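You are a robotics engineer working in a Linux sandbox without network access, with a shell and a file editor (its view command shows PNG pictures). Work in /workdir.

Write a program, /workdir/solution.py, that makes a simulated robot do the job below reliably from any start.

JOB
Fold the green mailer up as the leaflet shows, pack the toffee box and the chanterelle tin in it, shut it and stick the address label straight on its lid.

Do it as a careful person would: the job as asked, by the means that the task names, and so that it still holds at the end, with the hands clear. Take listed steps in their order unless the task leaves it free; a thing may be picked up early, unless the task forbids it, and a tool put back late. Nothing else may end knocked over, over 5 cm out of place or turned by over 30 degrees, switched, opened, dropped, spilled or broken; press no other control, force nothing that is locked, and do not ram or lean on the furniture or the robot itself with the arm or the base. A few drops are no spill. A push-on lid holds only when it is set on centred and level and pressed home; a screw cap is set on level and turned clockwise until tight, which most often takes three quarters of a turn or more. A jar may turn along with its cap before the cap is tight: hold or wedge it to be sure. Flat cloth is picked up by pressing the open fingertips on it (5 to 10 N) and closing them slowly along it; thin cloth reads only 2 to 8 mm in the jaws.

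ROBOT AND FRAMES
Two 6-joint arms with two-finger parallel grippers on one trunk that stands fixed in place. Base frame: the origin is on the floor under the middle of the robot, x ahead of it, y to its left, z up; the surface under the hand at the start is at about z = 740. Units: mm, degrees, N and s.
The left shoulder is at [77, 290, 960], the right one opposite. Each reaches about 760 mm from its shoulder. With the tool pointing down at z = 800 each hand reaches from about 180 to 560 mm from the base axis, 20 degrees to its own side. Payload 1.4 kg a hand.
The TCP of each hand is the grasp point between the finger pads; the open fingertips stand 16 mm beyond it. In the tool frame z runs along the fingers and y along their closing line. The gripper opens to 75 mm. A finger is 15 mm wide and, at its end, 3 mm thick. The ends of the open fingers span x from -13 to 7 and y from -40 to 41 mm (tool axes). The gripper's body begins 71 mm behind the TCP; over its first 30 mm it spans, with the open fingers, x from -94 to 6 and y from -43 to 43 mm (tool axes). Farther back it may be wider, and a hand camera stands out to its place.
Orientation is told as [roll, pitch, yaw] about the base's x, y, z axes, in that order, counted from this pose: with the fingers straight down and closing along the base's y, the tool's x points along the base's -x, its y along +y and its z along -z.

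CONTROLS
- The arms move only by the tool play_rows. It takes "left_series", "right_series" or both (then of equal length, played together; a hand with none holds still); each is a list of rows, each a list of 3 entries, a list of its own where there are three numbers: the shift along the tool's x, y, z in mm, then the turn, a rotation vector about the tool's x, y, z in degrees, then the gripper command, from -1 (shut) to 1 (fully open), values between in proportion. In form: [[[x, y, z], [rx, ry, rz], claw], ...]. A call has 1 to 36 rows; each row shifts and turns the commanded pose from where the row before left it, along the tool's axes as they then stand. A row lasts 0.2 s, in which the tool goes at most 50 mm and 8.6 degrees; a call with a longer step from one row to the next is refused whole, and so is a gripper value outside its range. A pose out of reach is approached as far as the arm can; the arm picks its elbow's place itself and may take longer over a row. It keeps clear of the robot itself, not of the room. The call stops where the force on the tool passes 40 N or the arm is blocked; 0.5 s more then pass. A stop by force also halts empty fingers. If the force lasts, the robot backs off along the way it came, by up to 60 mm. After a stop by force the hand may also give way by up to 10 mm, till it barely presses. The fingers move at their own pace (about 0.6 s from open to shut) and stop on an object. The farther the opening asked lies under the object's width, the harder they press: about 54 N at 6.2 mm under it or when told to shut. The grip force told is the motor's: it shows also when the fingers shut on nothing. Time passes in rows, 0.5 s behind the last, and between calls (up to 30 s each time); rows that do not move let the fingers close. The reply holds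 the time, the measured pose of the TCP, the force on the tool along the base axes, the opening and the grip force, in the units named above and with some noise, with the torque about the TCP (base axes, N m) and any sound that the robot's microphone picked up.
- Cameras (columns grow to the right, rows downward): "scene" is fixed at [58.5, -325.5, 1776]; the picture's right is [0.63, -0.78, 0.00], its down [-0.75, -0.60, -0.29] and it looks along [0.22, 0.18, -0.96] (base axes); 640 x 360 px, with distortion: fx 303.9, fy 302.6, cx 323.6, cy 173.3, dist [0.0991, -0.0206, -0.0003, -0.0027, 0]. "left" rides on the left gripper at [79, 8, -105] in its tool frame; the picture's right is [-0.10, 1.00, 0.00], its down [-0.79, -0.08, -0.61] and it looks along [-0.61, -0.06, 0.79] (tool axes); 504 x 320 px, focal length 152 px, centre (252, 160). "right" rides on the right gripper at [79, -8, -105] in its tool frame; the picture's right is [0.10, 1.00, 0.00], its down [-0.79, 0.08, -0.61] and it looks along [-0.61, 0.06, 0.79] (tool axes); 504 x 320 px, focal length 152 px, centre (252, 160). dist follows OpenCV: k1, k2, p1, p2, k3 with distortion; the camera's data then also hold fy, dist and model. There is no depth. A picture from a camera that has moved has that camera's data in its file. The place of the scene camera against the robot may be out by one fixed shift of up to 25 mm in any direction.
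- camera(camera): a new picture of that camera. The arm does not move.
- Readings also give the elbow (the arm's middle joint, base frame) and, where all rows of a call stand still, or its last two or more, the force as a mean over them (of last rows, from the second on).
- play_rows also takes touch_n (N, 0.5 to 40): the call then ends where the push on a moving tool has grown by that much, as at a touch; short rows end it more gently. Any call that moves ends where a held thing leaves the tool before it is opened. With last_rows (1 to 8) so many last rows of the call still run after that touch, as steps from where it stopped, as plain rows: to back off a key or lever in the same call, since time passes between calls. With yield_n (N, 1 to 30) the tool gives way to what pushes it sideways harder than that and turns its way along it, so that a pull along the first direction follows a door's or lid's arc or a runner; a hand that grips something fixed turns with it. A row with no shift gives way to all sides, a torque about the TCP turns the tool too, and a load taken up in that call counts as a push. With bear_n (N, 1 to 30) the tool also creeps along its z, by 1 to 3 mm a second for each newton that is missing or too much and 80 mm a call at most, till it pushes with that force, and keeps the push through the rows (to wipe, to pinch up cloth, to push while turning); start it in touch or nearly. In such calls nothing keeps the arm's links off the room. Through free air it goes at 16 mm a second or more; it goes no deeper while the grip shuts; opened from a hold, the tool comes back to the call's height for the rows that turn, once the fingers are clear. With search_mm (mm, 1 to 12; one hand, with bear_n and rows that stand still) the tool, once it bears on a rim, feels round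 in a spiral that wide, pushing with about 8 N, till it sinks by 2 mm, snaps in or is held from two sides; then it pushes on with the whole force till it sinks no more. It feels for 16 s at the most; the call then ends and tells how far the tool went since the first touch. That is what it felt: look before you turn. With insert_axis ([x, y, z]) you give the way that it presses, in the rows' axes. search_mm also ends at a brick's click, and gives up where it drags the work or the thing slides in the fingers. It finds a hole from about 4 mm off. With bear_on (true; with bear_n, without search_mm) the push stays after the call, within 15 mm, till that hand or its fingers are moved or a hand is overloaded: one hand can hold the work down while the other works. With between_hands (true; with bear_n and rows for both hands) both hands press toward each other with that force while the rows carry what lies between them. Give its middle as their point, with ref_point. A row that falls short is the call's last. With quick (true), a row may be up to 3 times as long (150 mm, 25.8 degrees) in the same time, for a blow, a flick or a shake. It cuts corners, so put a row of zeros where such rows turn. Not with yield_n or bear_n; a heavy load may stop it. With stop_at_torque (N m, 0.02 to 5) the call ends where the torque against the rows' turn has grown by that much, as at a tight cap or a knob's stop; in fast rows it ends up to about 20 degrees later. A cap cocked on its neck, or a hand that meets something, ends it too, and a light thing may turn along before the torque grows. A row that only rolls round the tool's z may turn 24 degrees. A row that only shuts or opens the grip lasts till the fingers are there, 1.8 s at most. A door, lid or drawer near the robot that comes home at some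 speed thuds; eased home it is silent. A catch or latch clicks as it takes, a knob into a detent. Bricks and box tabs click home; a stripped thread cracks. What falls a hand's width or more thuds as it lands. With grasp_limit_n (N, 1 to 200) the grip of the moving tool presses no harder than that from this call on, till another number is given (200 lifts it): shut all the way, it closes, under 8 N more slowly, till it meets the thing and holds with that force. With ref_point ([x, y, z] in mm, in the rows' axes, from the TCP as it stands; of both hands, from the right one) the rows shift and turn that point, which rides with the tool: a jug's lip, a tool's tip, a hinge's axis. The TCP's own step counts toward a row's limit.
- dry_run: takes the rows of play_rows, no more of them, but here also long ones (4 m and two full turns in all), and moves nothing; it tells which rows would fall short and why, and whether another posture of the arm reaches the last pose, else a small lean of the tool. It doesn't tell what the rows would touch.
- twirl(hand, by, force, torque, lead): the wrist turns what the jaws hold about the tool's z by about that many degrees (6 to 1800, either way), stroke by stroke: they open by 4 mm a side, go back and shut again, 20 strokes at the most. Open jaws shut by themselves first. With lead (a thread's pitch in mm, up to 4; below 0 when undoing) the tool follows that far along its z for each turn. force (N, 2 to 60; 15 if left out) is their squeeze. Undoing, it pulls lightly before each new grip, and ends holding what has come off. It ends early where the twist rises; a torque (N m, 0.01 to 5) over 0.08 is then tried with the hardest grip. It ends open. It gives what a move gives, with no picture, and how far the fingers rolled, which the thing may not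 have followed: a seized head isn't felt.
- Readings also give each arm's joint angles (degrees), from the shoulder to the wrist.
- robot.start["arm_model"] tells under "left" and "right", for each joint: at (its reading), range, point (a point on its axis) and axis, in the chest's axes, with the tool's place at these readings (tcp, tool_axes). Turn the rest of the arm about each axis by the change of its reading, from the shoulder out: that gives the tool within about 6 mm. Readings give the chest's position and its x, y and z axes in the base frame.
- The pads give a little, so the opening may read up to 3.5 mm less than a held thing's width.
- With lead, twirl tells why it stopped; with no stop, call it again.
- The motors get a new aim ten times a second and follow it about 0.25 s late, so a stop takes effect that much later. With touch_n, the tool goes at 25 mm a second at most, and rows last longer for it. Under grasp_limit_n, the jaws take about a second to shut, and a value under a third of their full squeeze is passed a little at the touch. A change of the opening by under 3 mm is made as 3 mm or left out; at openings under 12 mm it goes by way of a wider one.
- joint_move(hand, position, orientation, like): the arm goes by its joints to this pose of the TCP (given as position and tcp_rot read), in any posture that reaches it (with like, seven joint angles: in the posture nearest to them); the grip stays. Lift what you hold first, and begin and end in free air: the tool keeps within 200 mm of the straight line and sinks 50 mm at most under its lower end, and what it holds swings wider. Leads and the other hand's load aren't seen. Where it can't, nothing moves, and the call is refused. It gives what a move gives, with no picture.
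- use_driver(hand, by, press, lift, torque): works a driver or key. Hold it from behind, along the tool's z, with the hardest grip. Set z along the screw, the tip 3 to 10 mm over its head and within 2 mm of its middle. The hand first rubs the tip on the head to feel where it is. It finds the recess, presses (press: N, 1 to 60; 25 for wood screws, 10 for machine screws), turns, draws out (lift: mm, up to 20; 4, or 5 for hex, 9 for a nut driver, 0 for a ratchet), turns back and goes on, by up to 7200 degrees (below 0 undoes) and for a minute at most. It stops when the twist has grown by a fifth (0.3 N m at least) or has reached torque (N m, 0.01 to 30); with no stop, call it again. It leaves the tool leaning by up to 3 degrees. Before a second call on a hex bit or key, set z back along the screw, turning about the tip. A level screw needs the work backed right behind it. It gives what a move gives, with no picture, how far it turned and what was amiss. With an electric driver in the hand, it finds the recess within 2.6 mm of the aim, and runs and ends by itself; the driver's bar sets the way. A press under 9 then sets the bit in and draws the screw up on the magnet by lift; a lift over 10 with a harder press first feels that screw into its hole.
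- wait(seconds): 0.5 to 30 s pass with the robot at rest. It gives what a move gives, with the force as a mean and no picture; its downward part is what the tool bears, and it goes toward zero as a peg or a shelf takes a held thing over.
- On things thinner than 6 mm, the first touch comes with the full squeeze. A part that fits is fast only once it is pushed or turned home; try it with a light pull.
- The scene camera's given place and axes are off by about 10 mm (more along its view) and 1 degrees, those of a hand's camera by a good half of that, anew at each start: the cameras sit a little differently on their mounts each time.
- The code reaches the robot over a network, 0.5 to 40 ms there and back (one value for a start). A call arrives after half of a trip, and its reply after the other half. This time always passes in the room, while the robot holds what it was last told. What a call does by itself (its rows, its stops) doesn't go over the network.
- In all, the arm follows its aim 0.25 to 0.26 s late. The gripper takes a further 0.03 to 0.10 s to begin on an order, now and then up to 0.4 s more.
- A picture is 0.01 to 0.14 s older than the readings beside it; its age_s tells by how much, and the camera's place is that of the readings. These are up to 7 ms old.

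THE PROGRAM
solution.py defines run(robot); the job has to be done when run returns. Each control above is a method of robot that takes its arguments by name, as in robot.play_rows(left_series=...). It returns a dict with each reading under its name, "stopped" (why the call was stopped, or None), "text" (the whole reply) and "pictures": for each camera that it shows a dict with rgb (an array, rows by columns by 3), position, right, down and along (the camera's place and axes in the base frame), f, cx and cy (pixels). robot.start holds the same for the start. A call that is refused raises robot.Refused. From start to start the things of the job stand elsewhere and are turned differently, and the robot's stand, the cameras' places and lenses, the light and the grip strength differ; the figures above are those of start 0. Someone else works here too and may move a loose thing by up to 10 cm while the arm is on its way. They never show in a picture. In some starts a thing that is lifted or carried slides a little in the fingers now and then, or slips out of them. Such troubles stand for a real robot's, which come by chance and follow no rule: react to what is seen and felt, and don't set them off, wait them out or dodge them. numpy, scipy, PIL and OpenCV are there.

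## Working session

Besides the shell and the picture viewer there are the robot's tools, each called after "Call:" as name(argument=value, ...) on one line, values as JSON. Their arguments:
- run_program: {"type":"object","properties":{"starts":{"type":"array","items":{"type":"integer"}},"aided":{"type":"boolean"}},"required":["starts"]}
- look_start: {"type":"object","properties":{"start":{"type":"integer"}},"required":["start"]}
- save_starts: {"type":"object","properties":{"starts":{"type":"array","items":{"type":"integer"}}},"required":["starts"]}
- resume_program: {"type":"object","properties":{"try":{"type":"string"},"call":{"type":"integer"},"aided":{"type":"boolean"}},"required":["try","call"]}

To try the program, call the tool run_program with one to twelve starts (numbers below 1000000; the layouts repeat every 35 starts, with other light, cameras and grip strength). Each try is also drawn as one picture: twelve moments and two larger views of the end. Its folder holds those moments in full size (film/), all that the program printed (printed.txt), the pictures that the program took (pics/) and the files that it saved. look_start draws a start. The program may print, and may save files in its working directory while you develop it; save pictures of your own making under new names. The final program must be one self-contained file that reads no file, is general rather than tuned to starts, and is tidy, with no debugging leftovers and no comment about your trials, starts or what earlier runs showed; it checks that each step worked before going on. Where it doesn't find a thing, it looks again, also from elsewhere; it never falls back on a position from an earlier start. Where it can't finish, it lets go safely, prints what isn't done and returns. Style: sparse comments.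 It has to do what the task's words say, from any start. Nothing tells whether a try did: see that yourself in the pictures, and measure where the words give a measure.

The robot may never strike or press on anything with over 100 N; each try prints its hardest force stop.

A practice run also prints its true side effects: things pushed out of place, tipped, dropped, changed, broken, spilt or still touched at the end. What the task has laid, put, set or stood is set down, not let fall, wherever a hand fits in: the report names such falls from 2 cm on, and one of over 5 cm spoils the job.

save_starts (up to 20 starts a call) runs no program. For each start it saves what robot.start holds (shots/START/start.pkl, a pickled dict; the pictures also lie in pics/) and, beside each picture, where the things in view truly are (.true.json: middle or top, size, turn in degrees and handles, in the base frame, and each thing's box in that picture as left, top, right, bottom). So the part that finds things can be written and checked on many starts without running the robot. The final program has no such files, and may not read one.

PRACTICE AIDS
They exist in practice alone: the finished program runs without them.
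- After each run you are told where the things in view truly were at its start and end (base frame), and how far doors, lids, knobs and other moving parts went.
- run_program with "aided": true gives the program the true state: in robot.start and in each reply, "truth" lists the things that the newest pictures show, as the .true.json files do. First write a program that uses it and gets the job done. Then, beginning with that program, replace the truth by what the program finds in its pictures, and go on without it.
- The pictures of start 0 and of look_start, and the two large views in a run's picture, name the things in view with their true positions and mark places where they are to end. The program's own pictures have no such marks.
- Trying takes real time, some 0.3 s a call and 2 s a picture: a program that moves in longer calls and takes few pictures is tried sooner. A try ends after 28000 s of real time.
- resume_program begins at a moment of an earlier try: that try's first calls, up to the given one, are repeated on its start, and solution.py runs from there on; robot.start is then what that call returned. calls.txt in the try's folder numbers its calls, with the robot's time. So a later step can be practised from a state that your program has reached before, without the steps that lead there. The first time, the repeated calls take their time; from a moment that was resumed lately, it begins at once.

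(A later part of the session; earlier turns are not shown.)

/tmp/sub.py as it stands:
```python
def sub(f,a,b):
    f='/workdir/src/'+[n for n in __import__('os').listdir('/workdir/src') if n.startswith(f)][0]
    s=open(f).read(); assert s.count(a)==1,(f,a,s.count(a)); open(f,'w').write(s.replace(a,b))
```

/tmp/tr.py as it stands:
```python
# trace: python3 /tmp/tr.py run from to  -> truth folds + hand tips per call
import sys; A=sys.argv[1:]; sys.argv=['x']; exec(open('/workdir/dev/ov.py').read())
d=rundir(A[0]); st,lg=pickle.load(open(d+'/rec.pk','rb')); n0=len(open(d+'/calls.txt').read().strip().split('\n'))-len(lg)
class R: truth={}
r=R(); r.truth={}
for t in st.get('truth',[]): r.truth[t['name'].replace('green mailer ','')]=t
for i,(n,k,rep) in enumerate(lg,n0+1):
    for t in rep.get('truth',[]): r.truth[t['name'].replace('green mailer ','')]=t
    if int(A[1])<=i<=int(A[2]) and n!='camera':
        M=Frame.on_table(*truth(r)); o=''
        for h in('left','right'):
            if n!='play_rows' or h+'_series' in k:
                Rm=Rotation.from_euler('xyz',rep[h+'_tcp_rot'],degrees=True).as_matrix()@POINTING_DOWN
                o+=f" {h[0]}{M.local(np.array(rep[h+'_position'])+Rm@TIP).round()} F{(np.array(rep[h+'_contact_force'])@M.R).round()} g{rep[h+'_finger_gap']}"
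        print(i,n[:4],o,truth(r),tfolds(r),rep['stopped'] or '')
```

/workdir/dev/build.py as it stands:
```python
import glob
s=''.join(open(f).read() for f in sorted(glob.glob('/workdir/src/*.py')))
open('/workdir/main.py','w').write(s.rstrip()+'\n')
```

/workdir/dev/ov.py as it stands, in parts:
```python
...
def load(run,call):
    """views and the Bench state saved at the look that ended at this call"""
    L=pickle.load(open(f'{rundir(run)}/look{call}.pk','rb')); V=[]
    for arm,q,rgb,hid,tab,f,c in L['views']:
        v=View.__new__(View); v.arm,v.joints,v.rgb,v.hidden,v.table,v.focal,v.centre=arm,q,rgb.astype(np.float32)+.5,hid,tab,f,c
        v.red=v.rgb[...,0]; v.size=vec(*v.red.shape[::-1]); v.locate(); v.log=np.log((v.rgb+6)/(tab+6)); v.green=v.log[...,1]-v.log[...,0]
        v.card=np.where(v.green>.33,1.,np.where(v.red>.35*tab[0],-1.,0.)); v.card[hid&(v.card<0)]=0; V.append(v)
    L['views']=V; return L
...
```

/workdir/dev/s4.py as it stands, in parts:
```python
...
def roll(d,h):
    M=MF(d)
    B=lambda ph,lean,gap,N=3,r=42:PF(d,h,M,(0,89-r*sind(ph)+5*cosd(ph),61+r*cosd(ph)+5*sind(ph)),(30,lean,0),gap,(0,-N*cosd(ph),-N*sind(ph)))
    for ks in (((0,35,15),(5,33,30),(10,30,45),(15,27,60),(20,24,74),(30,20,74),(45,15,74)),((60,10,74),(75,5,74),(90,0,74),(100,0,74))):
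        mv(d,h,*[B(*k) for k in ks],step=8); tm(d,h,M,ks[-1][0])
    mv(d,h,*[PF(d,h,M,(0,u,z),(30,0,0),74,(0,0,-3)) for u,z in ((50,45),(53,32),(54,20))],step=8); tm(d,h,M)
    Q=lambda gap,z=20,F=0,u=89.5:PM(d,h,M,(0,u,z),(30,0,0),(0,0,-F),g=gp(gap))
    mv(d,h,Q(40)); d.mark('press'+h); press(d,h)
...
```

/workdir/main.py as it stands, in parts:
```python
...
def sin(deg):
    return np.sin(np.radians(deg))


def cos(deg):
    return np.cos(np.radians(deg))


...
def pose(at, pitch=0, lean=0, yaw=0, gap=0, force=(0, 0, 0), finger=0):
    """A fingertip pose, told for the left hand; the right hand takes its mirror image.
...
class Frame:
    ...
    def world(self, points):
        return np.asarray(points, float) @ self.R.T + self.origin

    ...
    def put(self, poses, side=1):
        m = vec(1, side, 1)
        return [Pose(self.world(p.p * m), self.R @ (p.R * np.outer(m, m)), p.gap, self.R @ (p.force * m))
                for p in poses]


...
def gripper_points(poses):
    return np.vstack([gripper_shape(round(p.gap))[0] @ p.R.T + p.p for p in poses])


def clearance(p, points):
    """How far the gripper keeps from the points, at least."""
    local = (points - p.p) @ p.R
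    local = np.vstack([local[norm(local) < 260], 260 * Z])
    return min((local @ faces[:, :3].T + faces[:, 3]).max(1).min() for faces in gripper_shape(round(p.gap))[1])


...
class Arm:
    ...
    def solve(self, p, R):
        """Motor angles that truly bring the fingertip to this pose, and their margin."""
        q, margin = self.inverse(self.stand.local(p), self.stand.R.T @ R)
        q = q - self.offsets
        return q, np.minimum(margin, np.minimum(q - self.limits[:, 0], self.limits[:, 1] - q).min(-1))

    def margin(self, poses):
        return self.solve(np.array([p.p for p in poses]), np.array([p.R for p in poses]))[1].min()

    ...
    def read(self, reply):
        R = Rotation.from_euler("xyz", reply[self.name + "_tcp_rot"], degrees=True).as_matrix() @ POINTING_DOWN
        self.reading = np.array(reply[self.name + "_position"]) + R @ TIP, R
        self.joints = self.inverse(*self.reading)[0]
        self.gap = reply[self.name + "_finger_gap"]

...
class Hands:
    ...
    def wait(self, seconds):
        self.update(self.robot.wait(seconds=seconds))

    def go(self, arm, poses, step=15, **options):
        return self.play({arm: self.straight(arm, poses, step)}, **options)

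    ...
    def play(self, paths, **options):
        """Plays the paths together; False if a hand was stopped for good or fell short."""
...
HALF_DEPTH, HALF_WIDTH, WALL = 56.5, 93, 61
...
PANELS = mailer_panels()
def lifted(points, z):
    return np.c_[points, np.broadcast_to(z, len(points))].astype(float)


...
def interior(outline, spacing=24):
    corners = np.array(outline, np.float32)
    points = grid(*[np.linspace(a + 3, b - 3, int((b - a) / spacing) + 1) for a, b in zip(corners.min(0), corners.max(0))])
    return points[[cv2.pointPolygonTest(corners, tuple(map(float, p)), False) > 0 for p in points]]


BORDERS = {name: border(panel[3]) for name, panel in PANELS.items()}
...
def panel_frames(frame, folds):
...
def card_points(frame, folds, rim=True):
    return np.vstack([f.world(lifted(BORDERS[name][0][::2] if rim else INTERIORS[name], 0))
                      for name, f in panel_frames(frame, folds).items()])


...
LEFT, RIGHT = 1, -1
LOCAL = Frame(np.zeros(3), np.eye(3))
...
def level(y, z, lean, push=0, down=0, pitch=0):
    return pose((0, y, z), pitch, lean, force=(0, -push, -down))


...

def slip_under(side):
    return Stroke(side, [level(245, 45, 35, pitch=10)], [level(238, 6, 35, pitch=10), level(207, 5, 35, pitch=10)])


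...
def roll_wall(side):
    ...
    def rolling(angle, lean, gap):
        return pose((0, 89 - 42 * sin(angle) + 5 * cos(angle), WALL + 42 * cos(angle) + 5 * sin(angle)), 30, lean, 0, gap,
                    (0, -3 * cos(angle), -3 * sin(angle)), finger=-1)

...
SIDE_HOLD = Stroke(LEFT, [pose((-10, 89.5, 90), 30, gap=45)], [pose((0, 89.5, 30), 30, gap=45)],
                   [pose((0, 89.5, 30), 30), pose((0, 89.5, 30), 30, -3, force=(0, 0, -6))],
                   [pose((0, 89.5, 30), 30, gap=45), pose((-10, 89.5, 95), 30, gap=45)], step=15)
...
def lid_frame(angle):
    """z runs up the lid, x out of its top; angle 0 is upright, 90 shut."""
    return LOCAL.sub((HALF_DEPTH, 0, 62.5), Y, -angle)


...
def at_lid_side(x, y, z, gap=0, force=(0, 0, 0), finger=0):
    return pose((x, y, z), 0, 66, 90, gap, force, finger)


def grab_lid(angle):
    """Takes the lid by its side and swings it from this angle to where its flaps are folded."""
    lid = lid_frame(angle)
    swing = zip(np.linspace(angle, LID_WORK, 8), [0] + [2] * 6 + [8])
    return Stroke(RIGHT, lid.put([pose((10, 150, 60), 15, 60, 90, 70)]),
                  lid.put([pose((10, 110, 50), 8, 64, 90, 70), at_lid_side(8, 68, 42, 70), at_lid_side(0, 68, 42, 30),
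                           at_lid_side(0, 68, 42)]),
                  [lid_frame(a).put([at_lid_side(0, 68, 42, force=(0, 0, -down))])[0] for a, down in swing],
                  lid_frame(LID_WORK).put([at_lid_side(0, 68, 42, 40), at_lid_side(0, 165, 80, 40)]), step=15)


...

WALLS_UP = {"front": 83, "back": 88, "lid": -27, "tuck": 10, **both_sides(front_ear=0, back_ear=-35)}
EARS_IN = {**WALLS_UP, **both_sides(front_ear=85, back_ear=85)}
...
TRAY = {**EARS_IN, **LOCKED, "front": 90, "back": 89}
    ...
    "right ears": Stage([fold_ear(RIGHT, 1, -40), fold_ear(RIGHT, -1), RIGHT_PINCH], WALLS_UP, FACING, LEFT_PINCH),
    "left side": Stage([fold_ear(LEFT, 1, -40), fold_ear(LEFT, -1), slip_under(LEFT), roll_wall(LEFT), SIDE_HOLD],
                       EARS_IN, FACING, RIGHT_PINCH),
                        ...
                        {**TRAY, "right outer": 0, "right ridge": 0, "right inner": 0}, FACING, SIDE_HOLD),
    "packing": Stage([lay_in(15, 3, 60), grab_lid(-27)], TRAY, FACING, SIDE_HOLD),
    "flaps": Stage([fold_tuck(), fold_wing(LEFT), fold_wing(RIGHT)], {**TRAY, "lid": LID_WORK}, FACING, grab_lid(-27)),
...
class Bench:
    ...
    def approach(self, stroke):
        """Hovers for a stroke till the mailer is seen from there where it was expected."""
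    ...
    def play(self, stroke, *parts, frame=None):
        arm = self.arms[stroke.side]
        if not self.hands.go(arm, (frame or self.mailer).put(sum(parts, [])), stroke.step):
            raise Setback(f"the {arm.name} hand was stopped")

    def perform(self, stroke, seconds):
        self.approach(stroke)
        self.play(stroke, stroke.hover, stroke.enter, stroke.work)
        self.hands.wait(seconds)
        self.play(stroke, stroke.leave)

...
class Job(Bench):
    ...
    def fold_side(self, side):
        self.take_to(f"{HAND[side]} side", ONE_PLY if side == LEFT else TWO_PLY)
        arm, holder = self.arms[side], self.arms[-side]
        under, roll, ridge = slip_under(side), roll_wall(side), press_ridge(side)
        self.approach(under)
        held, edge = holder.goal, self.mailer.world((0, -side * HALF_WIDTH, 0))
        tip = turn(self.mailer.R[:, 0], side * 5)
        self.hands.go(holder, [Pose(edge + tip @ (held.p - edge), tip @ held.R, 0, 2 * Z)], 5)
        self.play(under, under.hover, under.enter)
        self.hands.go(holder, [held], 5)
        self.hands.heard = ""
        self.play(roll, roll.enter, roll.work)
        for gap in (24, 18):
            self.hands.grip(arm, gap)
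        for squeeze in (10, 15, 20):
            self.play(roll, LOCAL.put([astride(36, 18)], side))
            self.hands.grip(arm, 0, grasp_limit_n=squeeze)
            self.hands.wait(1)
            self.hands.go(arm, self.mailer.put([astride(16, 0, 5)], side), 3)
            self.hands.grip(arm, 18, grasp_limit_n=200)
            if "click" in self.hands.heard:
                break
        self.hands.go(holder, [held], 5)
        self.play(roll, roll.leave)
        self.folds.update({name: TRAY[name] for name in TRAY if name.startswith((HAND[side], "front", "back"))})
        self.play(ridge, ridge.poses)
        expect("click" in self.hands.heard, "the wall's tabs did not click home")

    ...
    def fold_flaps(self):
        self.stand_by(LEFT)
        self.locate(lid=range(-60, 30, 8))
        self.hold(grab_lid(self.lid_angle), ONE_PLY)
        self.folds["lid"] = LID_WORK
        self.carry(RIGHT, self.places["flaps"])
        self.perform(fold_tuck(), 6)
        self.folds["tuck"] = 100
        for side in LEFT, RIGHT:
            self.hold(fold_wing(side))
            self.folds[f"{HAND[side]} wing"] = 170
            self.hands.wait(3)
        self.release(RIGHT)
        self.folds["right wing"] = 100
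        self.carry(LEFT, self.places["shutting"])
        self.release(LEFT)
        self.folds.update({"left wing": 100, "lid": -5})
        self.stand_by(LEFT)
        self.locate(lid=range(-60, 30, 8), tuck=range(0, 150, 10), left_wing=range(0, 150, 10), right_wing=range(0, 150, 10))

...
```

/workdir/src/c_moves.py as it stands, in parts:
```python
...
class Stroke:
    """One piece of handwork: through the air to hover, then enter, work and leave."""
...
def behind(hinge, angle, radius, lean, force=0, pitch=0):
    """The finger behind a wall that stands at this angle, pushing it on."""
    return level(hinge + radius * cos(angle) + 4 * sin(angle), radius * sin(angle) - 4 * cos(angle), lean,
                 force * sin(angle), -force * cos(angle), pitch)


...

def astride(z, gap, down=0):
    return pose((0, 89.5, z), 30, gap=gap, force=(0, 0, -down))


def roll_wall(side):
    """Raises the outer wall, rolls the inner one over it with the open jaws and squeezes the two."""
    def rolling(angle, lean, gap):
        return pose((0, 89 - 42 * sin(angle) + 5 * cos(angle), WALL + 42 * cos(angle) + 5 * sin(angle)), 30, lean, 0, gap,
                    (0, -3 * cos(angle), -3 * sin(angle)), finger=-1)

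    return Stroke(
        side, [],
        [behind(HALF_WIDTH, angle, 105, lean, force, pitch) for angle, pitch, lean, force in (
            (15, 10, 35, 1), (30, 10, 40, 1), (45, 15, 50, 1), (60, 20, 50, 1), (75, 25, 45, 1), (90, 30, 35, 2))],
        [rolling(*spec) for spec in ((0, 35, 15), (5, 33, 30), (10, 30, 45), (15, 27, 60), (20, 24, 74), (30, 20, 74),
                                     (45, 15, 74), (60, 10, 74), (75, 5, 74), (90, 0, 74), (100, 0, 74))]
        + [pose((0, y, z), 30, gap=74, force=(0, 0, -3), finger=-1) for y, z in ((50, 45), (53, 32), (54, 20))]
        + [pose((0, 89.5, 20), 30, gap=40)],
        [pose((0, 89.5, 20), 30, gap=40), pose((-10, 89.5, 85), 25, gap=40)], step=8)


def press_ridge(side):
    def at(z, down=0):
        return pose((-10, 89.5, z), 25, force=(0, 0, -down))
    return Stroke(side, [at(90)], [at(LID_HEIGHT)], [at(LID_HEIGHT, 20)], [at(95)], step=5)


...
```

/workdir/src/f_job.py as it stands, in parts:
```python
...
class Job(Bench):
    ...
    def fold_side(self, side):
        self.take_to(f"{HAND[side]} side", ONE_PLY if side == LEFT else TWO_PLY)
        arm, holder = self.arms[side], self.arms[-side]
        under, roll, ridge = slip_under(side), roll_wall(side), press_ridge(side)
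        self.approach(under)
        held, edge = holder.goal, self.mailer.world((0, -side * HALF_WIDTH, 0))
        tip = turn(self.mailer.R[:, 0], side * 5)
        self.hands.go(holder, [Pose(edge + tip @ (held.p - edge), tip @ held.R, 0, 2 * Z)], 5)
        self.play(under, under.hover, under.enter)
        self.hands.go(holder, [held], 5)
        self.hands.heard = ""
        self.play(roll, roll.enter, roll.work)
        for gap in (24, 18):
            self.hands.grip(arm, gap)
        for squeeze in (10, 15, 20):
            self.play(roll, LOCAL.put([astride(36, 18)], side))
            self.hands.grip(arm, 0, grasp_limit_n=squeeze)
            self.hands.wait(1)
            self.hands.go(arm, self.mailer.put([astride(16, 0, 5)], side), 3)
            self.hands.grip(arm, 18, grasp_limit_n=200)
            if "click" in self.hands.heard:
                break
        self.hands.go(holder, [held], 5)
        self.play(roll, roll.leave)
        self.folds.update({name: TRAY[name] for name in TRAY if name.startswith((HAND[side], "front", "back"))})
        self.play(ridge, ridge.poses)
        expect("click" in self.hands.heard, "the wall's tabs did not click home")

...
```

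```bash
cd /workdir && python3 /tmp/tr.py 073 155 176 | sed 's/rfe79 rbe83//; s/li-42//'; cat > /tmp/tr_old.py <<'E'
import glob,re
for r in ('045','046','049'):
    t=open(glob.glob(f'/workdir/runs/{r}*/printed.txt')[0]).read().split('\n'); print(r); print('\n'.join(l[:190] for l in t[-16:]))
E
python3 /tmp/tr_old.py
```

```text
155 play  l[-8. 87. 68.] F[-3.  3.  3.] g74.0 [404. -82. -10.] fr90 ba80 lfe90 lbe91 lo90 lr54 li34  
156 play  l[-8. 89. 20.] F[-4.  2.  2.] g40.1 [404. -82. -10.] fr90 ba82 lfe89 lbe89 lo89 lr76 li80  
157 play  l[-7. 87. 19.] F[ 1. -2.  1.] g24.3 [404. -82. -10.] fr90 ba82 lfe89 lbe89 lo89 lr76 li88  
158 play  l[-8. 89. 20.] F[ 2. -2.  2.] g16.7 [404. -82. -10.] fr90 ba82 lfe90 lbe89 lo89 lr76 li94  
159 play  l[-9. 88. 32.] F[ 3. -2. -4.] g16.4 [402. -78. -10.] fr91 ba82 lfe90 lbe89 lo89 lr72 li97  
160 play  l[-9. 90. 32.] F[ 4. -4. -0.] g8.5 [402. -78. -10.] fr91 ba82 lfe90 lbe90 lo90 lr69 li111  
161 wait  l[-9. 90. 32.] F[-1.  2. -1.] g9.0 r[-58. -46.  31.] F[-1.  0.  6.] g2.1 [402. -78. -10.] fr91 ba82 lfe90 lbe90 lo90 lr69 li111  
162 play  l[-6. 92. 20.] F[-5.  2. 14.] g9.2 [402. -79. -10.] fr90 ba83 lfe90 lbe90 lo90 lr71 li109  
163 play  l[-13.  95.  11.] F[-1. -1.  1.] g18.1 [402. -79. -10.] fr90 ba83 lfe90 lbe90 lo90 lr69 li109  
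164 play  l[-9. 88. 33.] F[ 3. -2. -4.] g18.4 [402. -79. -10.] fr90 ba83 lfe90 lbe89 lo89 lr63 li103  
165 play  l[-9. 91. 33.] F[ 3. -3.  1.] g8.8 [402. -79. -10.] fr90 ba83 lfe90 lbe90 lo90 lr68 li112  
166 wait  l[-9. 92. 33.] F[ 1. -2.  0.] g8.8 r[-58. -46.  31.] F[-1.  1.  6.] g2.1 [402. -79. -10.] fr90 ba83 lfe90 lbe90 lo90 lr68 li112  
167 play  l[-8. 92. 22.] F[-9.  2. 25.] g9.2 [402. -79. -10.] fr90 ba83 lfe90 lbe90 lo90 lr72 li108  
168 play  l[-12.  91.  12.] F[ 1. -1.  3.] g18.1 [402. -79. -10.] fr90 ba83 lfe90 lbe89 lo90 lr69 li105  
169 play  l[-9. 88. 32.] F[-0. -0. -3.] g18.3 [402. -79. -10.] fr90 ba83 lfe90 lbe89 lo89 lr62 li104  
170 play  l[-9. 91. 32.] F[-1. -1. -2.] g8.7 [402. -79. -10.] fr90 ba83 lfe90 lbe90 lo90 lr67 li113  
171 wait  l[-9. 91. 32.] F[ 1. -0. -2.] g8.7 r[-58. -46.  31.] F[-1. -0.  5.] g2.1 [402. -79. -10.] fr90 ba83 lfe90 lbe90 lo90 lr67 li113  
172 play  l[-11.  94.  23.] F[-11.   3.  30.] g8.8 [402. -79. -10.] fr90 ba83 lfe90 lbe90 lo90 lr70 li110  
173 play  l[-13.  91.  11.] F[-1.  1.  2.] g17.9 [402. -79. -10.] fr90 ba83 lfe90 lbe90 lo90 lr68 li108  
174 play  r[-58. -46.  31.] F[-1.  1.  4.] g2.1 [402. -79. -10.] fr90 ba83 lfe90 lbe90 lo90 lr68 li108  
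175 play  l[-17.  91.  84.] F[-3.  2. -1.] g39.8 [402. -79. -10.] fr90 ba83 lfe87 lbe81 lo52 lr41 li67  
176 play  l[-17.  91.  93.] F[-1.  2. -1.] g0.0 [402. -79. -10.] fr90 ba83 lfe86 lbe81 lo50 lr41 li67  
045
[70] 45 l tip [  3. 170.  72.] F [ 5.  1. -2.] gap 0.0 M[439, -56, 741] -91 t0 bw=83 fw=90 lfe=84 liw=13 low=30 lwt=20 rbe=-39 row=1 rwt=1
[71] 90 l tip [  0.  92. 106.] F [ 2. -1. -0.] gap 0.0 M[439, -56, 742] -91 t0 bw=82 fw=90 lfe=89 liw=11 low=81 lwt=16 rbe=-39 row=1 rwt=1
MARK rollleft 72
[73] 45 l tip [ 2. 94. 88.] F [-4.  4.  2.] gap 74.0 M[439, -56, 741] -91 t0 bw=82 fw=90 lfe=90 liw=18 low=90 lwt=31 rbe=-39 row=1 rwt=1
[74] 100 l tip [ 0. 83. 58.] F [-3.  4.  2.] gap 74.0 M[439, -56, 741] -91 t0 bw=82 fw=90 lfe=90 liw=26 low=90 lwt=74 l=-39 row=1 rwt=1
[75]  l tip [-1. 88. 20.] F [-2.  2.  2.] gap 74.1 M[439, -56, 741] -91 t0 bw=83 fw=90 lfe=90 liw=55 low=90 lwt=85 rbe=-39 row=1 rwt=1
MARK pressleft 76
[77]  l tip [ 1. 85. 21.] F [ 1. -1. -0.] gap 24.4 M[439, -56, 742] -91 t0 bw=84 fw=90 lfe=89 liw=72 low=89 lwt=89 rbe=-39 row=1 rwt=1
[78]  l tip [ 0. 88. 22.] F [ 1. -2.  2.] gap 17.5 M[439, -56, 741] -91 t0 bw=84 fw=90 lfe=90 liw=90 low=90 lwt=78 rbe=-39 row=1 rwt=1
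  > 79 ['stopped in row 1 (right hand): the force on the tool passed its limit at 40 N (the readings are from after the stop); the commanded pose is now the measured one']
[79]  l tip [-0. 92. 22.] F [-2.  2. -0.] gap 14.1 M[440, -52, 743] -90 t1 bw=84 fw=89 lfe=90 liw=104 low=90 lwt=75 rbe=-39 row=1 rwt=1
[80]  l tip [-0. 92. 20.] F [0. 1. 3.] gap 10.3 M[440, -54, 742] -90 t0 bw=84 fw=89 lfe=90 liw=102 low=90 lwt=78 rbe=-39 row=1 rwt=1
[81]  l tip [-0. 92. 20.] F [-2.  1.  2.] gap 8.6 M[440, -54, 742] -90 t0 bw=84 fw=89 lfe=90 liw=102 low=90 lwt=79 rbe=-39 row=1 rwt=1
[84] off l tip [-41.  85. 100.] F [ 4. -2. -3.] gap 69.8 M[440, -54, 742] -90 t0 bw=84 fw=90 lfe=90 liw=101 low=90 lwt=78 rbe=-39 row=1 rwt=1
MARK doneleft 85

046
[90]  l tip [-10.  90.  85.] F [-1. -0. -3.] gap 0.0 M[440, -54, 742] -90 t0 bw=88 fw=90 lbe=90 lfe=90 liw=92 low=90 lwt=88 l=-39 row=1
[96]  l tip [-3. 91. 23.] F [ 4. -3. 12.] gap 8.6 M[444, -55, 745] -87 t2 bw=88 fw=90 lbe=90 lfe=90 liw=92 low=90 lwt=88 l=-39
  unreachable right [ 548.5 -237.   800.4] [49.9 -3.2  1.5] -999 4
  > 98 ['right hand out of reach, approached as far as the arm can: row 6 (row 6: joint 4 at its end (1 is at the shoulder); short by 9.0 mm and 1.0 degrees)']
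Traceback (most recent call last):
  File "solution.py", line 12, in run
    ears(d,H); side(d,H)
    ~~~~^^^^^
  File "<string>", line 29, in ears
  File "<string>", line 56, in play
RuntimeError: short

049
MARK rollright 115
[116] 45 r tip [ 1. 97. 88.] F [-3.  2.  3.] gap 74.2 M[443, -52, 742] -88 t0 fw=89 lbe=90 lfe=90 liw=91 low=90 lwt=89 rfe=89 riw=13 rlw=-1 row=89 rwt=39
[117] 100 r tip [-3. 87. 57.] F [0. 0. 4.] gap 74.2 M[443, -52, 742] -88 t0 fw=89 lbe=90 lfe=90 liw=91 low=90 lwt=89 rbe=-62 rfe=89 riw=11 row=87 rwt=96
[118]  r tip [-2. 89. 20.] F [ 3. -2.  1.] gap 74.4 M[443, -53, 741] -88 t0 fw=89 lbe=90 lfe=90 liw=91 low=90 lwt=89 rbe=-64 rfe=89 riw=45 row=89 rwt=98
MARK pressright 119
  > 120 ['stopped in row 1 (right hand): the held thing left the tool; the commanded pose is now the measured one']
[120]  r tip [-0. 81. 21.] F [0. 0. 2.] gap 23.6 M[443, -56, 742] -88 t0 fw=89 lbe=90 lfe=90 liw=92 low=90 lwt=89 rbe=-68 rfe=89 riw=67 row=89 rwt=95
  > 121 ['stopped in row 1 (right hand): the held thing left the tool; the commanded pose is now the measured one']
[121]  r tip [ 0. 88. 20.] F [-0.  2.  1.] gap 18.5 M[444, -55, 741] -87 t0 fw=89 lbe=90 lfe=90 liw=92 low=90 lwt=89 rbe=-68 rfe=90 riw=100 row=90 rwt=79
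[122]  r tip [ 1. 88. 20.] F [ 3. -2. -2.] gap 14.5 M[444, -55, 742] -87 t0 fw=89 lbe=90 lfe=90 liw=92 low=90 lwt=89 rbe=-68 rfe=90 riw=100 row=90 rwt=80
  > 123 ['heard: click, click']
[123]  r tip [ 0. 88. 20.] F [ 3. -1. -0.] gap 8.5 M[444, -56, 742] -87 t0 fw=89 lbe=90 lfe=90 liw=92 low=90 lwt=89 rbe=-71 rfe=90 riw=101 row=90 rwt=80
[127] off r tip [-9. 90. 84.] F [ 1. -2. -2.] gap 0.0 M[444, -56, 742] -87 t0 bw=88 fw=89 lbe=90 lfe=90 liw=92 low=90 lwt=89 rfe=90 riw=99 row=90 rwt=80
[130]  r tip [-10.  90.  96.] F [-2.  1. -2.] gap 0.0 M[444, -56, 742] -87 t0 bw=88 fw=89 lbe=90 lfe=90 liw=92 low=90 lwt=89 rfe=90 riw=99 row=90 rwt=80
MARK doneright 131
```

```bash
cd /workdir && python3 - <<'E'
exec(open('/tmp/sub.py').read())
s=open('src/f_job.py').read(); a=s.index("        self.play(roll, roll.enter, roll.work)"); b=s.index("        self.hands.go(holder, [held], 5)\n        self.play(roll, roll.leave)")
open('src/f_job.py','w').write(s[:a]+"""        self.play(roll, roll.enter)
        self.play(roll, roll.work)
        self.hands.wait(1)
"""+s[b:])
s=open('src/c_moves.py').read(); a=s.index("def astride("); b=s.index("def press_ridge")
open('src/c_moves.py','w').write(s[:a]+'''def roll_wall(side):
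    """Raises the outer wall and rolls the inner one over it with the open jaws.

    They sink as they shut, so that the finger's friction draws the inner wall down to its slots.
    """
    def rolling(angle, lean, gap):
        return pose((0, 89 - 40 * sin(angle) + 5 * cos(angle), WALL + 40 * cos(angle) + 5 * sin(angle)), 30, lean, 0, gap,
                    (0, -3 * cos(angle), -3 * sin(angle)), finger=-1)

    return Stroke(
        side, [],
        [behind(HALF_WIDTH, angle, 105, lean, force, pitch) for angle, pitch, lean, force in (
            (15, 10, 35, 1), (30, 10, 40, 1), (45, 15, 50, 1), (60, 20, 50, 1), (75, 25, 45, 1), (90, 30, 35, 2))]
        + [rolling(*spec) for spec in ((0, 35, 15), (5, 33, 30), (10, 30, 45), (15, 27, 60), (20, 24, 74), (30, 20, 74),
                                       (45, 15, 74), (60, 10, 74), (75, 5, 74), (90, 0, 74), (100, 0, 74))],
        [pose((0, 89.5, z), 30, gap=gap, force=(0, 0, -2)) for z, gap in (
            (46, 74), (40, 74), (36, 68), (32, 60), (28, 50), (24, 39), (20, 29), (16, 21), (12, 14), (8, 0))],
        [pose((0, 89.5, 12), 30, gap=40), pose((-10, 89.5, 85), 25, gap=40)], step=8)


'''+s[b:])
E
python3 dev/build.py
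```

```text
(no output)
```

Call:
resume_program(try="072_start10", call=149, aided=true)

```text
start 10: the program ran to its end; ended at 357 s after 11 calls; force stops 0; side effects: parcel front is still touched; picture: runs/074_start10/film.png
truly, at the start (base frame, mm): green mailer middle [448.0, 16.0, 741.0], turned -179.0 degrees; toffee box middle [595.0, 214.0, 749.0], turned -37.0 degrees; green mailer inside top [448.0, 12.0, 743.0], turned -179.0 degrees; chanterelle tin middle [458.0, 313.0, 749.0], turned -46.0 degrees; address label middle [569.0, -438.0, 815.0], turned -77.0 degrees; green mailer right back ear middle [334.0, -70.0, 741.0], turned to 0.0 degrees (shut 90.0, open 0.0); green mailer right lid wing middle [345.0, -158.0, 741.0], turned to 0.0 degrees (shut 90.0, open 0.0); green mailer right outer wall middle [324.0, 15.0, 741.0], turned to -0.0 degrees (shut 90.0, open 0.0); green mailer right wall top middle [290.0, 15.0, 741.0], turned to -0.0 degrees (shut 90.0, open 0.0); green mailer right inner wall middle [256.0, 14.0, 741.0], turned to -0.0 degrees (shut 90.0, open 0.0); green mailer back wall middle [448.0, -71.0, 741.0], turned to -0.0 degrees (shut 90.0, open 0.0); green mailer lid middle [449.0, -156.0, 741.0], turned to -0.0 degrees (shut 90.0, open 0.0); green mailer right front ear middle [332.0, 101.0, 741.0], turned to -0.0 degrees (shut 90.0, open 0.0); green mailer tuck flap middle [450.0, -238.0, 741.0], turned to -0.0 degrees (shut 90.0, open 0.0); green mailer front wall middle [447.0, 103.0, 741.0], turned to 0.0 degrees (shut 90.0, open 0.0); green mailer left lid wing middle [554.0, -156.0, 741.0], turned to 0.0 degrees (shut 90.0, open 0.0)
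truly, at the end (base frame, mm): green mailer middle [403.0, -81.0, 741.0], turned -100.0 degrees; toffee box middle [595.0, 214.0, 749.0], turned -37.0 degrees; chanterelle tin middle [458.0, 313.0, 749.0], turned -46.0 degrees; address label middle [569.0, -438.0, 815.0], turned -77.0 degrees; green mailer right front ear middle [355.0, -169.0, 771.0], turned to 79.2 degrees (shut 90.0, open 0.0); green mailer left inner wall middle [422.0, 30.0, 809.0], turned to 65.2 degrees (shut 90.0, open 0.0); green mailer front wall middle [347.0, -71.0, 772.0], turned to 89.9 degrees (shut 90.0, open 0.0); green mailer left wall top middle [427.0, 53.0, 789.0], turned to 33.5 degrees (shut 90.0, open 0.0); green mailer left front ear middle [388.0, 15.0, 771.0], turned to 86.0 degrees (shut 90.0, open 0.0); green mailer left outer wall middle [423.0, 32.0, 764.0], turned to 45.8 degrees (shut 90.0, open 0.0); green mailer left back ear middle [455.0, 6.0, 774.0], turned to 78.8 degrees (shut 90.0, open 0.0); green mailer right outer wall middle [381.0, -203.0, 742.0], turned to 0.7 degrees (shut 90.0, open 0.0); green mailer right back ear middle [422.0, -179.0, 774.0], turned to 82.9 degrees (shut 90.0, open 0.0); green mailer back wall middle [463.0, -92.0, 772.0], turned to 82.3 degrees (shut 90.0, open 0.0); green mailer left lid wing middle [526.0, 3.0, 838.0], turned to 0.2 degrees (shut 90.0, open 0.0); green mailer right inner wall middle [370.0, -269.0, 743.0], turned to 0.2 degrees (shut 90.0, open 0.0)
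truly, parts that move: green mailer right back ear turns from 90 (shut) to 0 (open) degrees: 0 at the start, 0 to 82.9 on the way, 82.9 at the end; green mailer right lid wing turns from 90 (shut) to 0 (open) degrees: 0 at the start, 0 to 0.1 on the way, 0.1 at the end; green mailer right outer wall turns from 90 (shut) to 0 (open) degrees: -0 at the start, -0 to 4.8 on the way, 0.7 at the end; green mailer right wall top turns from 90 (shut) to 0 (open) degrees: -0 at the start, -0 to -0 on the way, -0 at the end; green mailer right inner wall turns from 90 (shut) to 0 (open) degrees: -0 at the start, -0 to 0.2 on the way, 0.2 at the end; green mailer back wall turns from 90 (shut) to 0 (open) degrees: -0 at the start, -0 to 82.3 on the way, 82.3 at the end; green mailer lid turns from 90 (shut) to 0 (open) degrees: -0 at the start, -0 to -0 on the way, -0 at the end; green mailer right front ear turns from 90 (shut) to 0 (open) degrees: -0 at the start, -0 to 79.3 on the way, 79.2 at the end
Setback: the wall's tabs did not click home.
6 FAIL @160 79s fr90 ba82 li-42 tu8 lfe86 lbe79 lo46 lr34 li65 rfe79 rbe83
```

```bash
cd /workdir && python3 /tmp/tr.py last 155 200 | sed 's/rfe79 rbe83//; s/li-42//' | cut -c1-200
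```

```text
155 play  l[-8. 91. 57.] F[-2.  2.  4.] g73.9 [403. -82. -10.] fr90 ba81 lfe90 lbe90 lo90 lr53 li56  
156 play  l[-7. 93. 14.] F[-5.  0. 19.] g8.2 [403. -82. -10.] fr90 ba81 lfe90 lbe90 lo90 lr62 li117  
157 wait  l[-7. 93. 14.] F[-4.  2. 17.] g8.2 r[-59. -44.  31.] F[-1. -1.  6.] g2.1 [403. -82. -10.] fr90 ba82 lfe90 lbe90 lo90 lr62 li117  
158 play  r[-59. -44.  31.] F[-0. -1.  6.] g2.1 [403. -82. -10.] fr90 ba82 lfe90 lbe90 lo90 lr62 li117  
159 play  l[-18.  94.  82.] F[-2.  2. -0.] g40.3 [403. -81. -10.] fr90 ba82 lfe87 lbe81 lo56 lr35 li70  
160 play  l[-18.  94.  93.] F[ 0. -0. -2.] g0.0 [403. -81. -10.] fr90 ba82 lfe86 lbe79 lo46 lr34 li65  
```

```bash
cd /workdir && python3 - <<'E'
exec(open('/tmp/sub.py').read())
sub('c',"""        [pose((0, 89.5, z), 30, gap=gap, force=(0, 0, -2)) for z, gap in (
            (46, 74), (40, 74), (36, 68), (32, 60), (28, 50), (24, 39), (20, 29), (16, 21), (12, 14), (8, 0))],""",
"""        [pose((0, 89.5, z), 30, gap=gap, force=(0, 0, -2)) for z, gap in (
            (45, 74), (32, 74), (24, 74), (23, 55), (22, 40), (21, 30), (19, 23), (16, 18), (13, 14), (10, 0))],""")
sub('c',"89 - 40 * sin(angle) + 5 * cos(angle), WALL + 40 * cos(angle)","89 - 42 * sin(angle) + 5 * cos(angle), WALL + 42 * cos(angle)")
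sub('c',"""def grab_lid(angle):""","""def right_back_wall(lid):
    \"\"\"Pushes the lid on from behind, so that the back wall comes to rest upright and its ears lie level.\"\"\"
    def at(angle, *p):
        return lid_frame(-15).put([at_lid_side(0, 0, 0)])[0]._replace(p=lid_frame(angle).world(p))
    return Stroke(LEFT, [at(lid - 10, 30, 185, 70)], [at(lid - 10, 30, 108, 55)], [at(lid + 12, 3, 108, 55)],
                  [at(lid + 6, 8, 108, 55), at(lid, 15, 108, 55), at(lid, 20, 185, 70)], step=7)


def grab_lid(angle):""")
sub('f',"""        self.approach(under)
""","""        if side == LEFT:
            self.perform(right_back_wall(self.folds["lid"]), 3)
            self.folds["back"] = TRAY["back"]
        self.approach(under)
""")
sub('d','slip_under(LEFT), roll_wall(LEFT), SIDE_HOLD],','right_back_wall(-42), slip_under(LEFT),\n                        roll_wall(LEFT), SIDE_HOLD],')
sub('d','"back": 88, "lid": -27,','"back": 85, "lid": -42,')
E
sed -i 's/grab_lid(-27)/grab_lid(-42)/g' src/d_plan.py
python3 dev/build.py; cat > /tmp/m1.py <<'E'
import sys,pickle; sys.path.insert(0,'/workdir')
from main import *
np.set_printoptions(precision=0,suppress=True,linewidth=170)
job,n,tr=pickle.load(open('/workdir/runs/072_start10/step5.pk','rb'))
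s=right_back_wall(-42); M=job.mailer; a=job.arms[LEFT]
pts=np.vstack([card_points(M,job.folds),card_points(M,job.folds,False)])
for p,l in zip(M.put(s.poses),s.poses):
        q,m=a.solve(p.p,p.R); print(l.p,q,round(m),round(clearance(p,pts)))
E
python3 /tmp/m1.py
```

```text
[130. 185.  82.] [ -8.  86.  -0. 114.  65.  96.] -22 46
[118. 108.  73.] [-16.  86.  -0.  95.  67.  76.] -6 -3
[ 87. 108. 109.] [-16.  68.  28.  84.  67.  75.] 8 15
[ 95. 108. 102.] [-16.  73.  19.  88.  67.  75.] 4 8
[104. 108.  93.] [-16.  84.  -0.  97.  67.  75.] 0 -2
[118. 185. 101.] [ -8.  84.  -0. 116.  65.  96.] -17 47
```

```bash
cd /workdir && cat > /tmp/m1.py <<'E'
import sys,pickle; sys.path.insert(0,'/workdir')
from main import *
np.set_printoptions(precision=0,suppress=True,linewidth=170)
job,n,tr=pickle.load(open('/workdir/runs/072_start10/step5.pk','rb'))
M=job.mailer; a=job.arms[LEFT]
fr=panel_frames(LOCAL,{**job.folds,'back':80,'lid':-42})
lid=np.vstack([fr[k].world(lifted(np.vstack([BORDERS[k][0],interior(PANELS[k][3],8)]),0)) for k in('lid','left wing')])
bw=fr['back'].world(lifted(BORDERS['back'][0],0))
out=[]
for z in (20,30):
 for pitch in (10,20,30):
  for lean in (45,55,62):
    for yaw in (0,45,90):
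        P=[pose((85,78,z),pitch,lean,yaw),pose((68,78,z),pitch,lean,yaw),pose((85,170,z+20),pitch,lean,yaw)]
        out.append((round(min(clearance(p,lid) for p in P)),round(min(gripper_points(P)[:,2].min(),50)),round(a.margin(M.put(P))),round(clearance(P[0],bw)),z,pitch,lean,yaw))
for o in sorted(out,key=lambda o:-min(o[0],o[1]+5,o[2]))[:14]: print(o)
E
python3 /tmp/m1.py
```

```text
(0, 13, 29, 8, 20, 30, 62, 0)
(-3, 13, 27, 9, 20, 20, 62, 0)
(-3, 23, 27, 9, 30, 20, 62, 0)
(-4, 16, 37, 5, 20, 30, 55, 0)
(-5, 14, 17, 12, 20, 10, 62, 0)
(-5, 2, 36, -4, 20, 20, 55, 90)
(-5, 24, 17, 10, 30, 10, 62, 0)
(-5, 26, 43, -3, 30, 20, 45, 90)
(-5, 23, 29, 6, 30, 30, 62, 0)
(-6, 16, 43, -7, 20, 20, 45, 90)
(-6, 14, 34, 4, 30, 10, 55, 90)
(-6, 5, 26, 10, 30, 10, 62, 45)
(-6, -4, 27, 5, 30, 10, 62, 90)
(-6, 26, 46, 4, 30, 20, 45, 45)
```

```bash
cd /workdir && python3 - <<'E'
exec(open('/tmp/sub.py').read())
s=open('src/c_moves.py').read(); a=s.index("def right_back_wall("); b=s.index("def grab_lid")
open('src/c_moves.py','w').write(s[:a]+s[b:])
sub('c',"""def slip_under(side):""",'''def level_ear(back):
    """Draws the back wall upright by its left ear, which would else stand in the side wall's way."""
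    def at(angle, gap, z=40, down=0):
        return LOCAL.sub((HALF_DEPTH, 0, 0), Y, 90 - angle).put([pose((-36, 91, z), 33, gap=gap, force=(0, 0, -down))])[0]
    return Stroke(LEFT, [at(back, 45, 100)], [at(back, 45), at(back, 0)], [at(92, 0, down=2)],
                  [at(92, 30), at(88, 30, 100)], step=10)


def slip_under(side):''')
sub('f',"""right_back_wall(self.folds["lid"]), 3)""","""level_ear(self.folds["back"]), 2)""")
sub('d',"""right_back_wall(-42), slip_under(LEFT),
                        roll_wall(LEFT), SIDE_HOLD],""","""level_ear(80), slip_under(LEFT),
                        roll_wall(LEFT), SIDE_HOLD],""")
E
python3 dev/build.py; cat > /tmp/m1.py <<'E'
import sys,pickle; sys.path.insert(0,'/workdir')
from main import *
np.set_printoptions(precision=0,suppress=True,linewidth=170)
job,n,tr=pickle.load(open('/workdir/runs/072_start10/step5.pk','rb'))
s=level_ear(80); M=job.mailer; a=job.arms[LEFT]
fr=panel_frames(M,{**job.folds,'back':92,'lid':-42})
lid=np.vstack([fr[k].world(lifted(np.vstack([BORDERS[k][0],interior(PANELS[k][3],8)]),0)) for k in('lid','left wing','back')])
for p,l in zip(M.put(s.poses),s.poses):
        q,m=a.solve(p.p,p.R); print(l.p,q,round(m),round(clearance(p,lid)),round(clearance(p,gripper_points([job.arms[RIGHT].now]))))
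E
python3 /tmp/m1.py
```

```text
[ 38.  91. 105.] [-38.  41.  62.  58. -11. -25.] 37 34 54
[28. 91. 46.] [-39.  44.  71.  45. -11. -26.] 49 16 39
[28. 91. 46.] [-39.  44.  71.  45. -11. -26.] 49 16 45
[19. 91. 39.] [-42.  37.  90.  24. -18. -26.] 70 29 46
[19. 91. 39.] [-42.  37.  90.  24. -18. -26.] 70 29 38
[ 24.  91. 101.] [-41.  33.  79.  42. -16. -26.] 59 43 52
```

Call:
resume_program(try="072_start10", call=149, aided=true)

```text
start 10: the program ran to its end; ended at 577 s after 106 calls; force stops 0; side effects: none; picture: runs/075_start10/film.png
truly, at the start (base frame, mm): green mailer middle [448.0, 16.0, 741.0], turned -179.0 degrees; toffee box middle [595.0, 214.0, 749.0], turned -37.0 degrees; green mailer inside top [448.0, 12.0, 743.0], turned -179.0 degrees; chanterelle tin middle [458.0, 313.0, 749.0], turned -46.0 degrees; address label middle [569.0, -438.0, 815.0], turned -77.0 degrees; green mailer right back ear middle [334.0, -70.0, 741.0], turned to 0.0 degrees (shut 90.0, open 0.0); green mailer right lid wing middle [345.0, -158.0, 741.0], turned to 0.0 degrees (shut 90.0, open 0.0); green mailer right outer wall middle [324.0, 15.0, 741.0], turned to -0.0 degrees (shut 90.0, open 0.0); green mailer right wall top middle [290.0, 15.0, 741.0], turned to -0.0 degrees (shut 90.0, open 0.0); green mailer right inner wall middle [256.0, 14.0, 741.0], turned to -0.0 degrees (shut 90.0, open 0.0); green mailer back wall middle [448.0, -71.0, 741.0], turned to -0.0 degrees (shut 90.0, open 0.0); green mailer lid middle [449.0, -156.0, 741.0], turned to -0.0 degrees (shut 90.0, open 0.0); green mailer right front ear middle [332.0, 101.0, 741.0], turned to -0.0 degrees (shut 90.0, open 0.0); green mailer tuck flap middle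 [450.0, -238.0, 741.0], turned to -0.0 degrees (shut 90.0, open 0.0); green mailer front wall middle [447.0, 103.0, 741.0], turned to 0.0 degrees (shut 90.0, open 0.0); green mailer left lid wing middle [554.0, -156.0, 741.0], turned to 0.0 degrees (shut 90.0, open 0.0)
truly, at the end (base frame, mm): green mailer middle [391.0, -44.0, 741.0], turned -91.0 degrees; chanterelle tin middle [390.0, -45.0, 770.0], turned -92.0 degrees; address label middle [569.0, -438.0, 815.0], turned -77.0 degrees; green mailer left lid wing middle [388.0, 33.0, 806.0], turned to 103.3 degrees (shut 90.0, open 0.0); green mailer left wall top middle [393.0, 46.0, 803.0], turned to 86.0 degrees (shut 90.0, open 0.0); green mailer tuck flap middle [342.0, -43.0, 822.0], turned to 104.5 degrees (shut 90.0, open 0.0); green mailer left outer wall middle [393.0, 50.0, 772.0], turned to 89.6 degrees (shut 90.0, open 0.0); green mailer front wall middle [334.0, -43.0, 772.0], turned to 89.3 degrees (shut 90.0, open 0.0); green mailer lid middle [397.0, -44.0, 826.0], turned to 63.9 degrees (shut 90.0, open 0.0); green mailer right wall top middle [389.0, -134.0, 803.0], turned to 83.7 degrees (shut 90.0, open 0.0); green mailer right lid wing middle [385.0, -122.0, 806.0], turned to 99.6 degrees (shut 90.0, open 0.0); green mailer right outer wall middle [389.0, -137.0, 772.0], turned to 89.6 degrees (shut 90.0, open 0.0); green mailer back wall middle [447.0, -45.0, 772.0], turned to 91.2 degrees (shut 90.0, open 0.0); label feeder middle [594.0, -432.0, 777.0], turned -77.0 degrees; flower wreath middle [460.0, -623.0, 818.0], turned -90.0 degrees
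truly, parts that move: green mailer right back ear turns from 90 (shut) to 0 (open) degrees: 0 at the start, 0 to 90 on the way, 89.5 at the end; green mailer right lid wing turns from 90 (shut) to 0 (open) degrees: 0 at the start, -1.3 to 172 on the way, 99.6 at the end; green mailer right outer wall turns from 90 (shut) to 0 (open) degrees: -0 at the start, -0 to 90.4 on the way, 89.6 at the end; green mailer right wall top turns from 90 (shut) to 0 (open) degrees: -0 at the start, -0 to 85.6 on the way, 83.7 at the end; green mailer right inner wall turns from 90 (shut) to 0 (open) degrees: -0 at the start, -0 to 102.3 on the way, 95.6 at the end; green mailer back wall turns from 90 (shut) to 0 (open) degrees: -0 at the start, -0 to 92.4 on the way, 91.2 at the end; green mailer lid turns from 90 (shut) to 0 (open) degrees: -0 at the start, -41.9 to 91.5 on the way, 63.9 at the end; green mailer right front ear turns from 90 (shut) to 0 (open) degrees: -0 at the start, -0 to 90 on the way, 89.5 at the end
  > 166 ['heard: click, click']
6 ok @166 124s fr89 ba88 li-42 tu8 lfe90 lbe90 lo90 lr88 li91 rfe79 rbe83
  > 184 ['heard: click, click']
7 ok @184 100s fr88 ba88 li-42 tu8 lfe90 lbe90 lo90 lr88 li93 rfe90 rbe90 ro90 rr82 ri97
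8 ok @199 55s fr89 ba89 li-41 tu8 lfe90 lbe90 lo90 lr86 li93 rfe90 rbe90 ro90 rr82 ri97
9 ok @211 38s fr89 ba89 li-41 tu8 lfe90 lbe90 lo90 lr86 li93 rfe90 rbe90 ro90 rr82 ri97
10 ok @240 218s fr90 ba91 li5 tu99 lfe90 lbe90 lw104 lo90 lr86 li93 rfe90 rbe90 rw100 ro90 rr84 ri96
Setback: the lid did not stay shut.
11 FAIL @255 56s fr89 ba91 li64 tu104 lfe90 lbe90 lw103 lo90 lr86 li93 rfe90 rbe90 rw100 ro90 rr84 ri96
```

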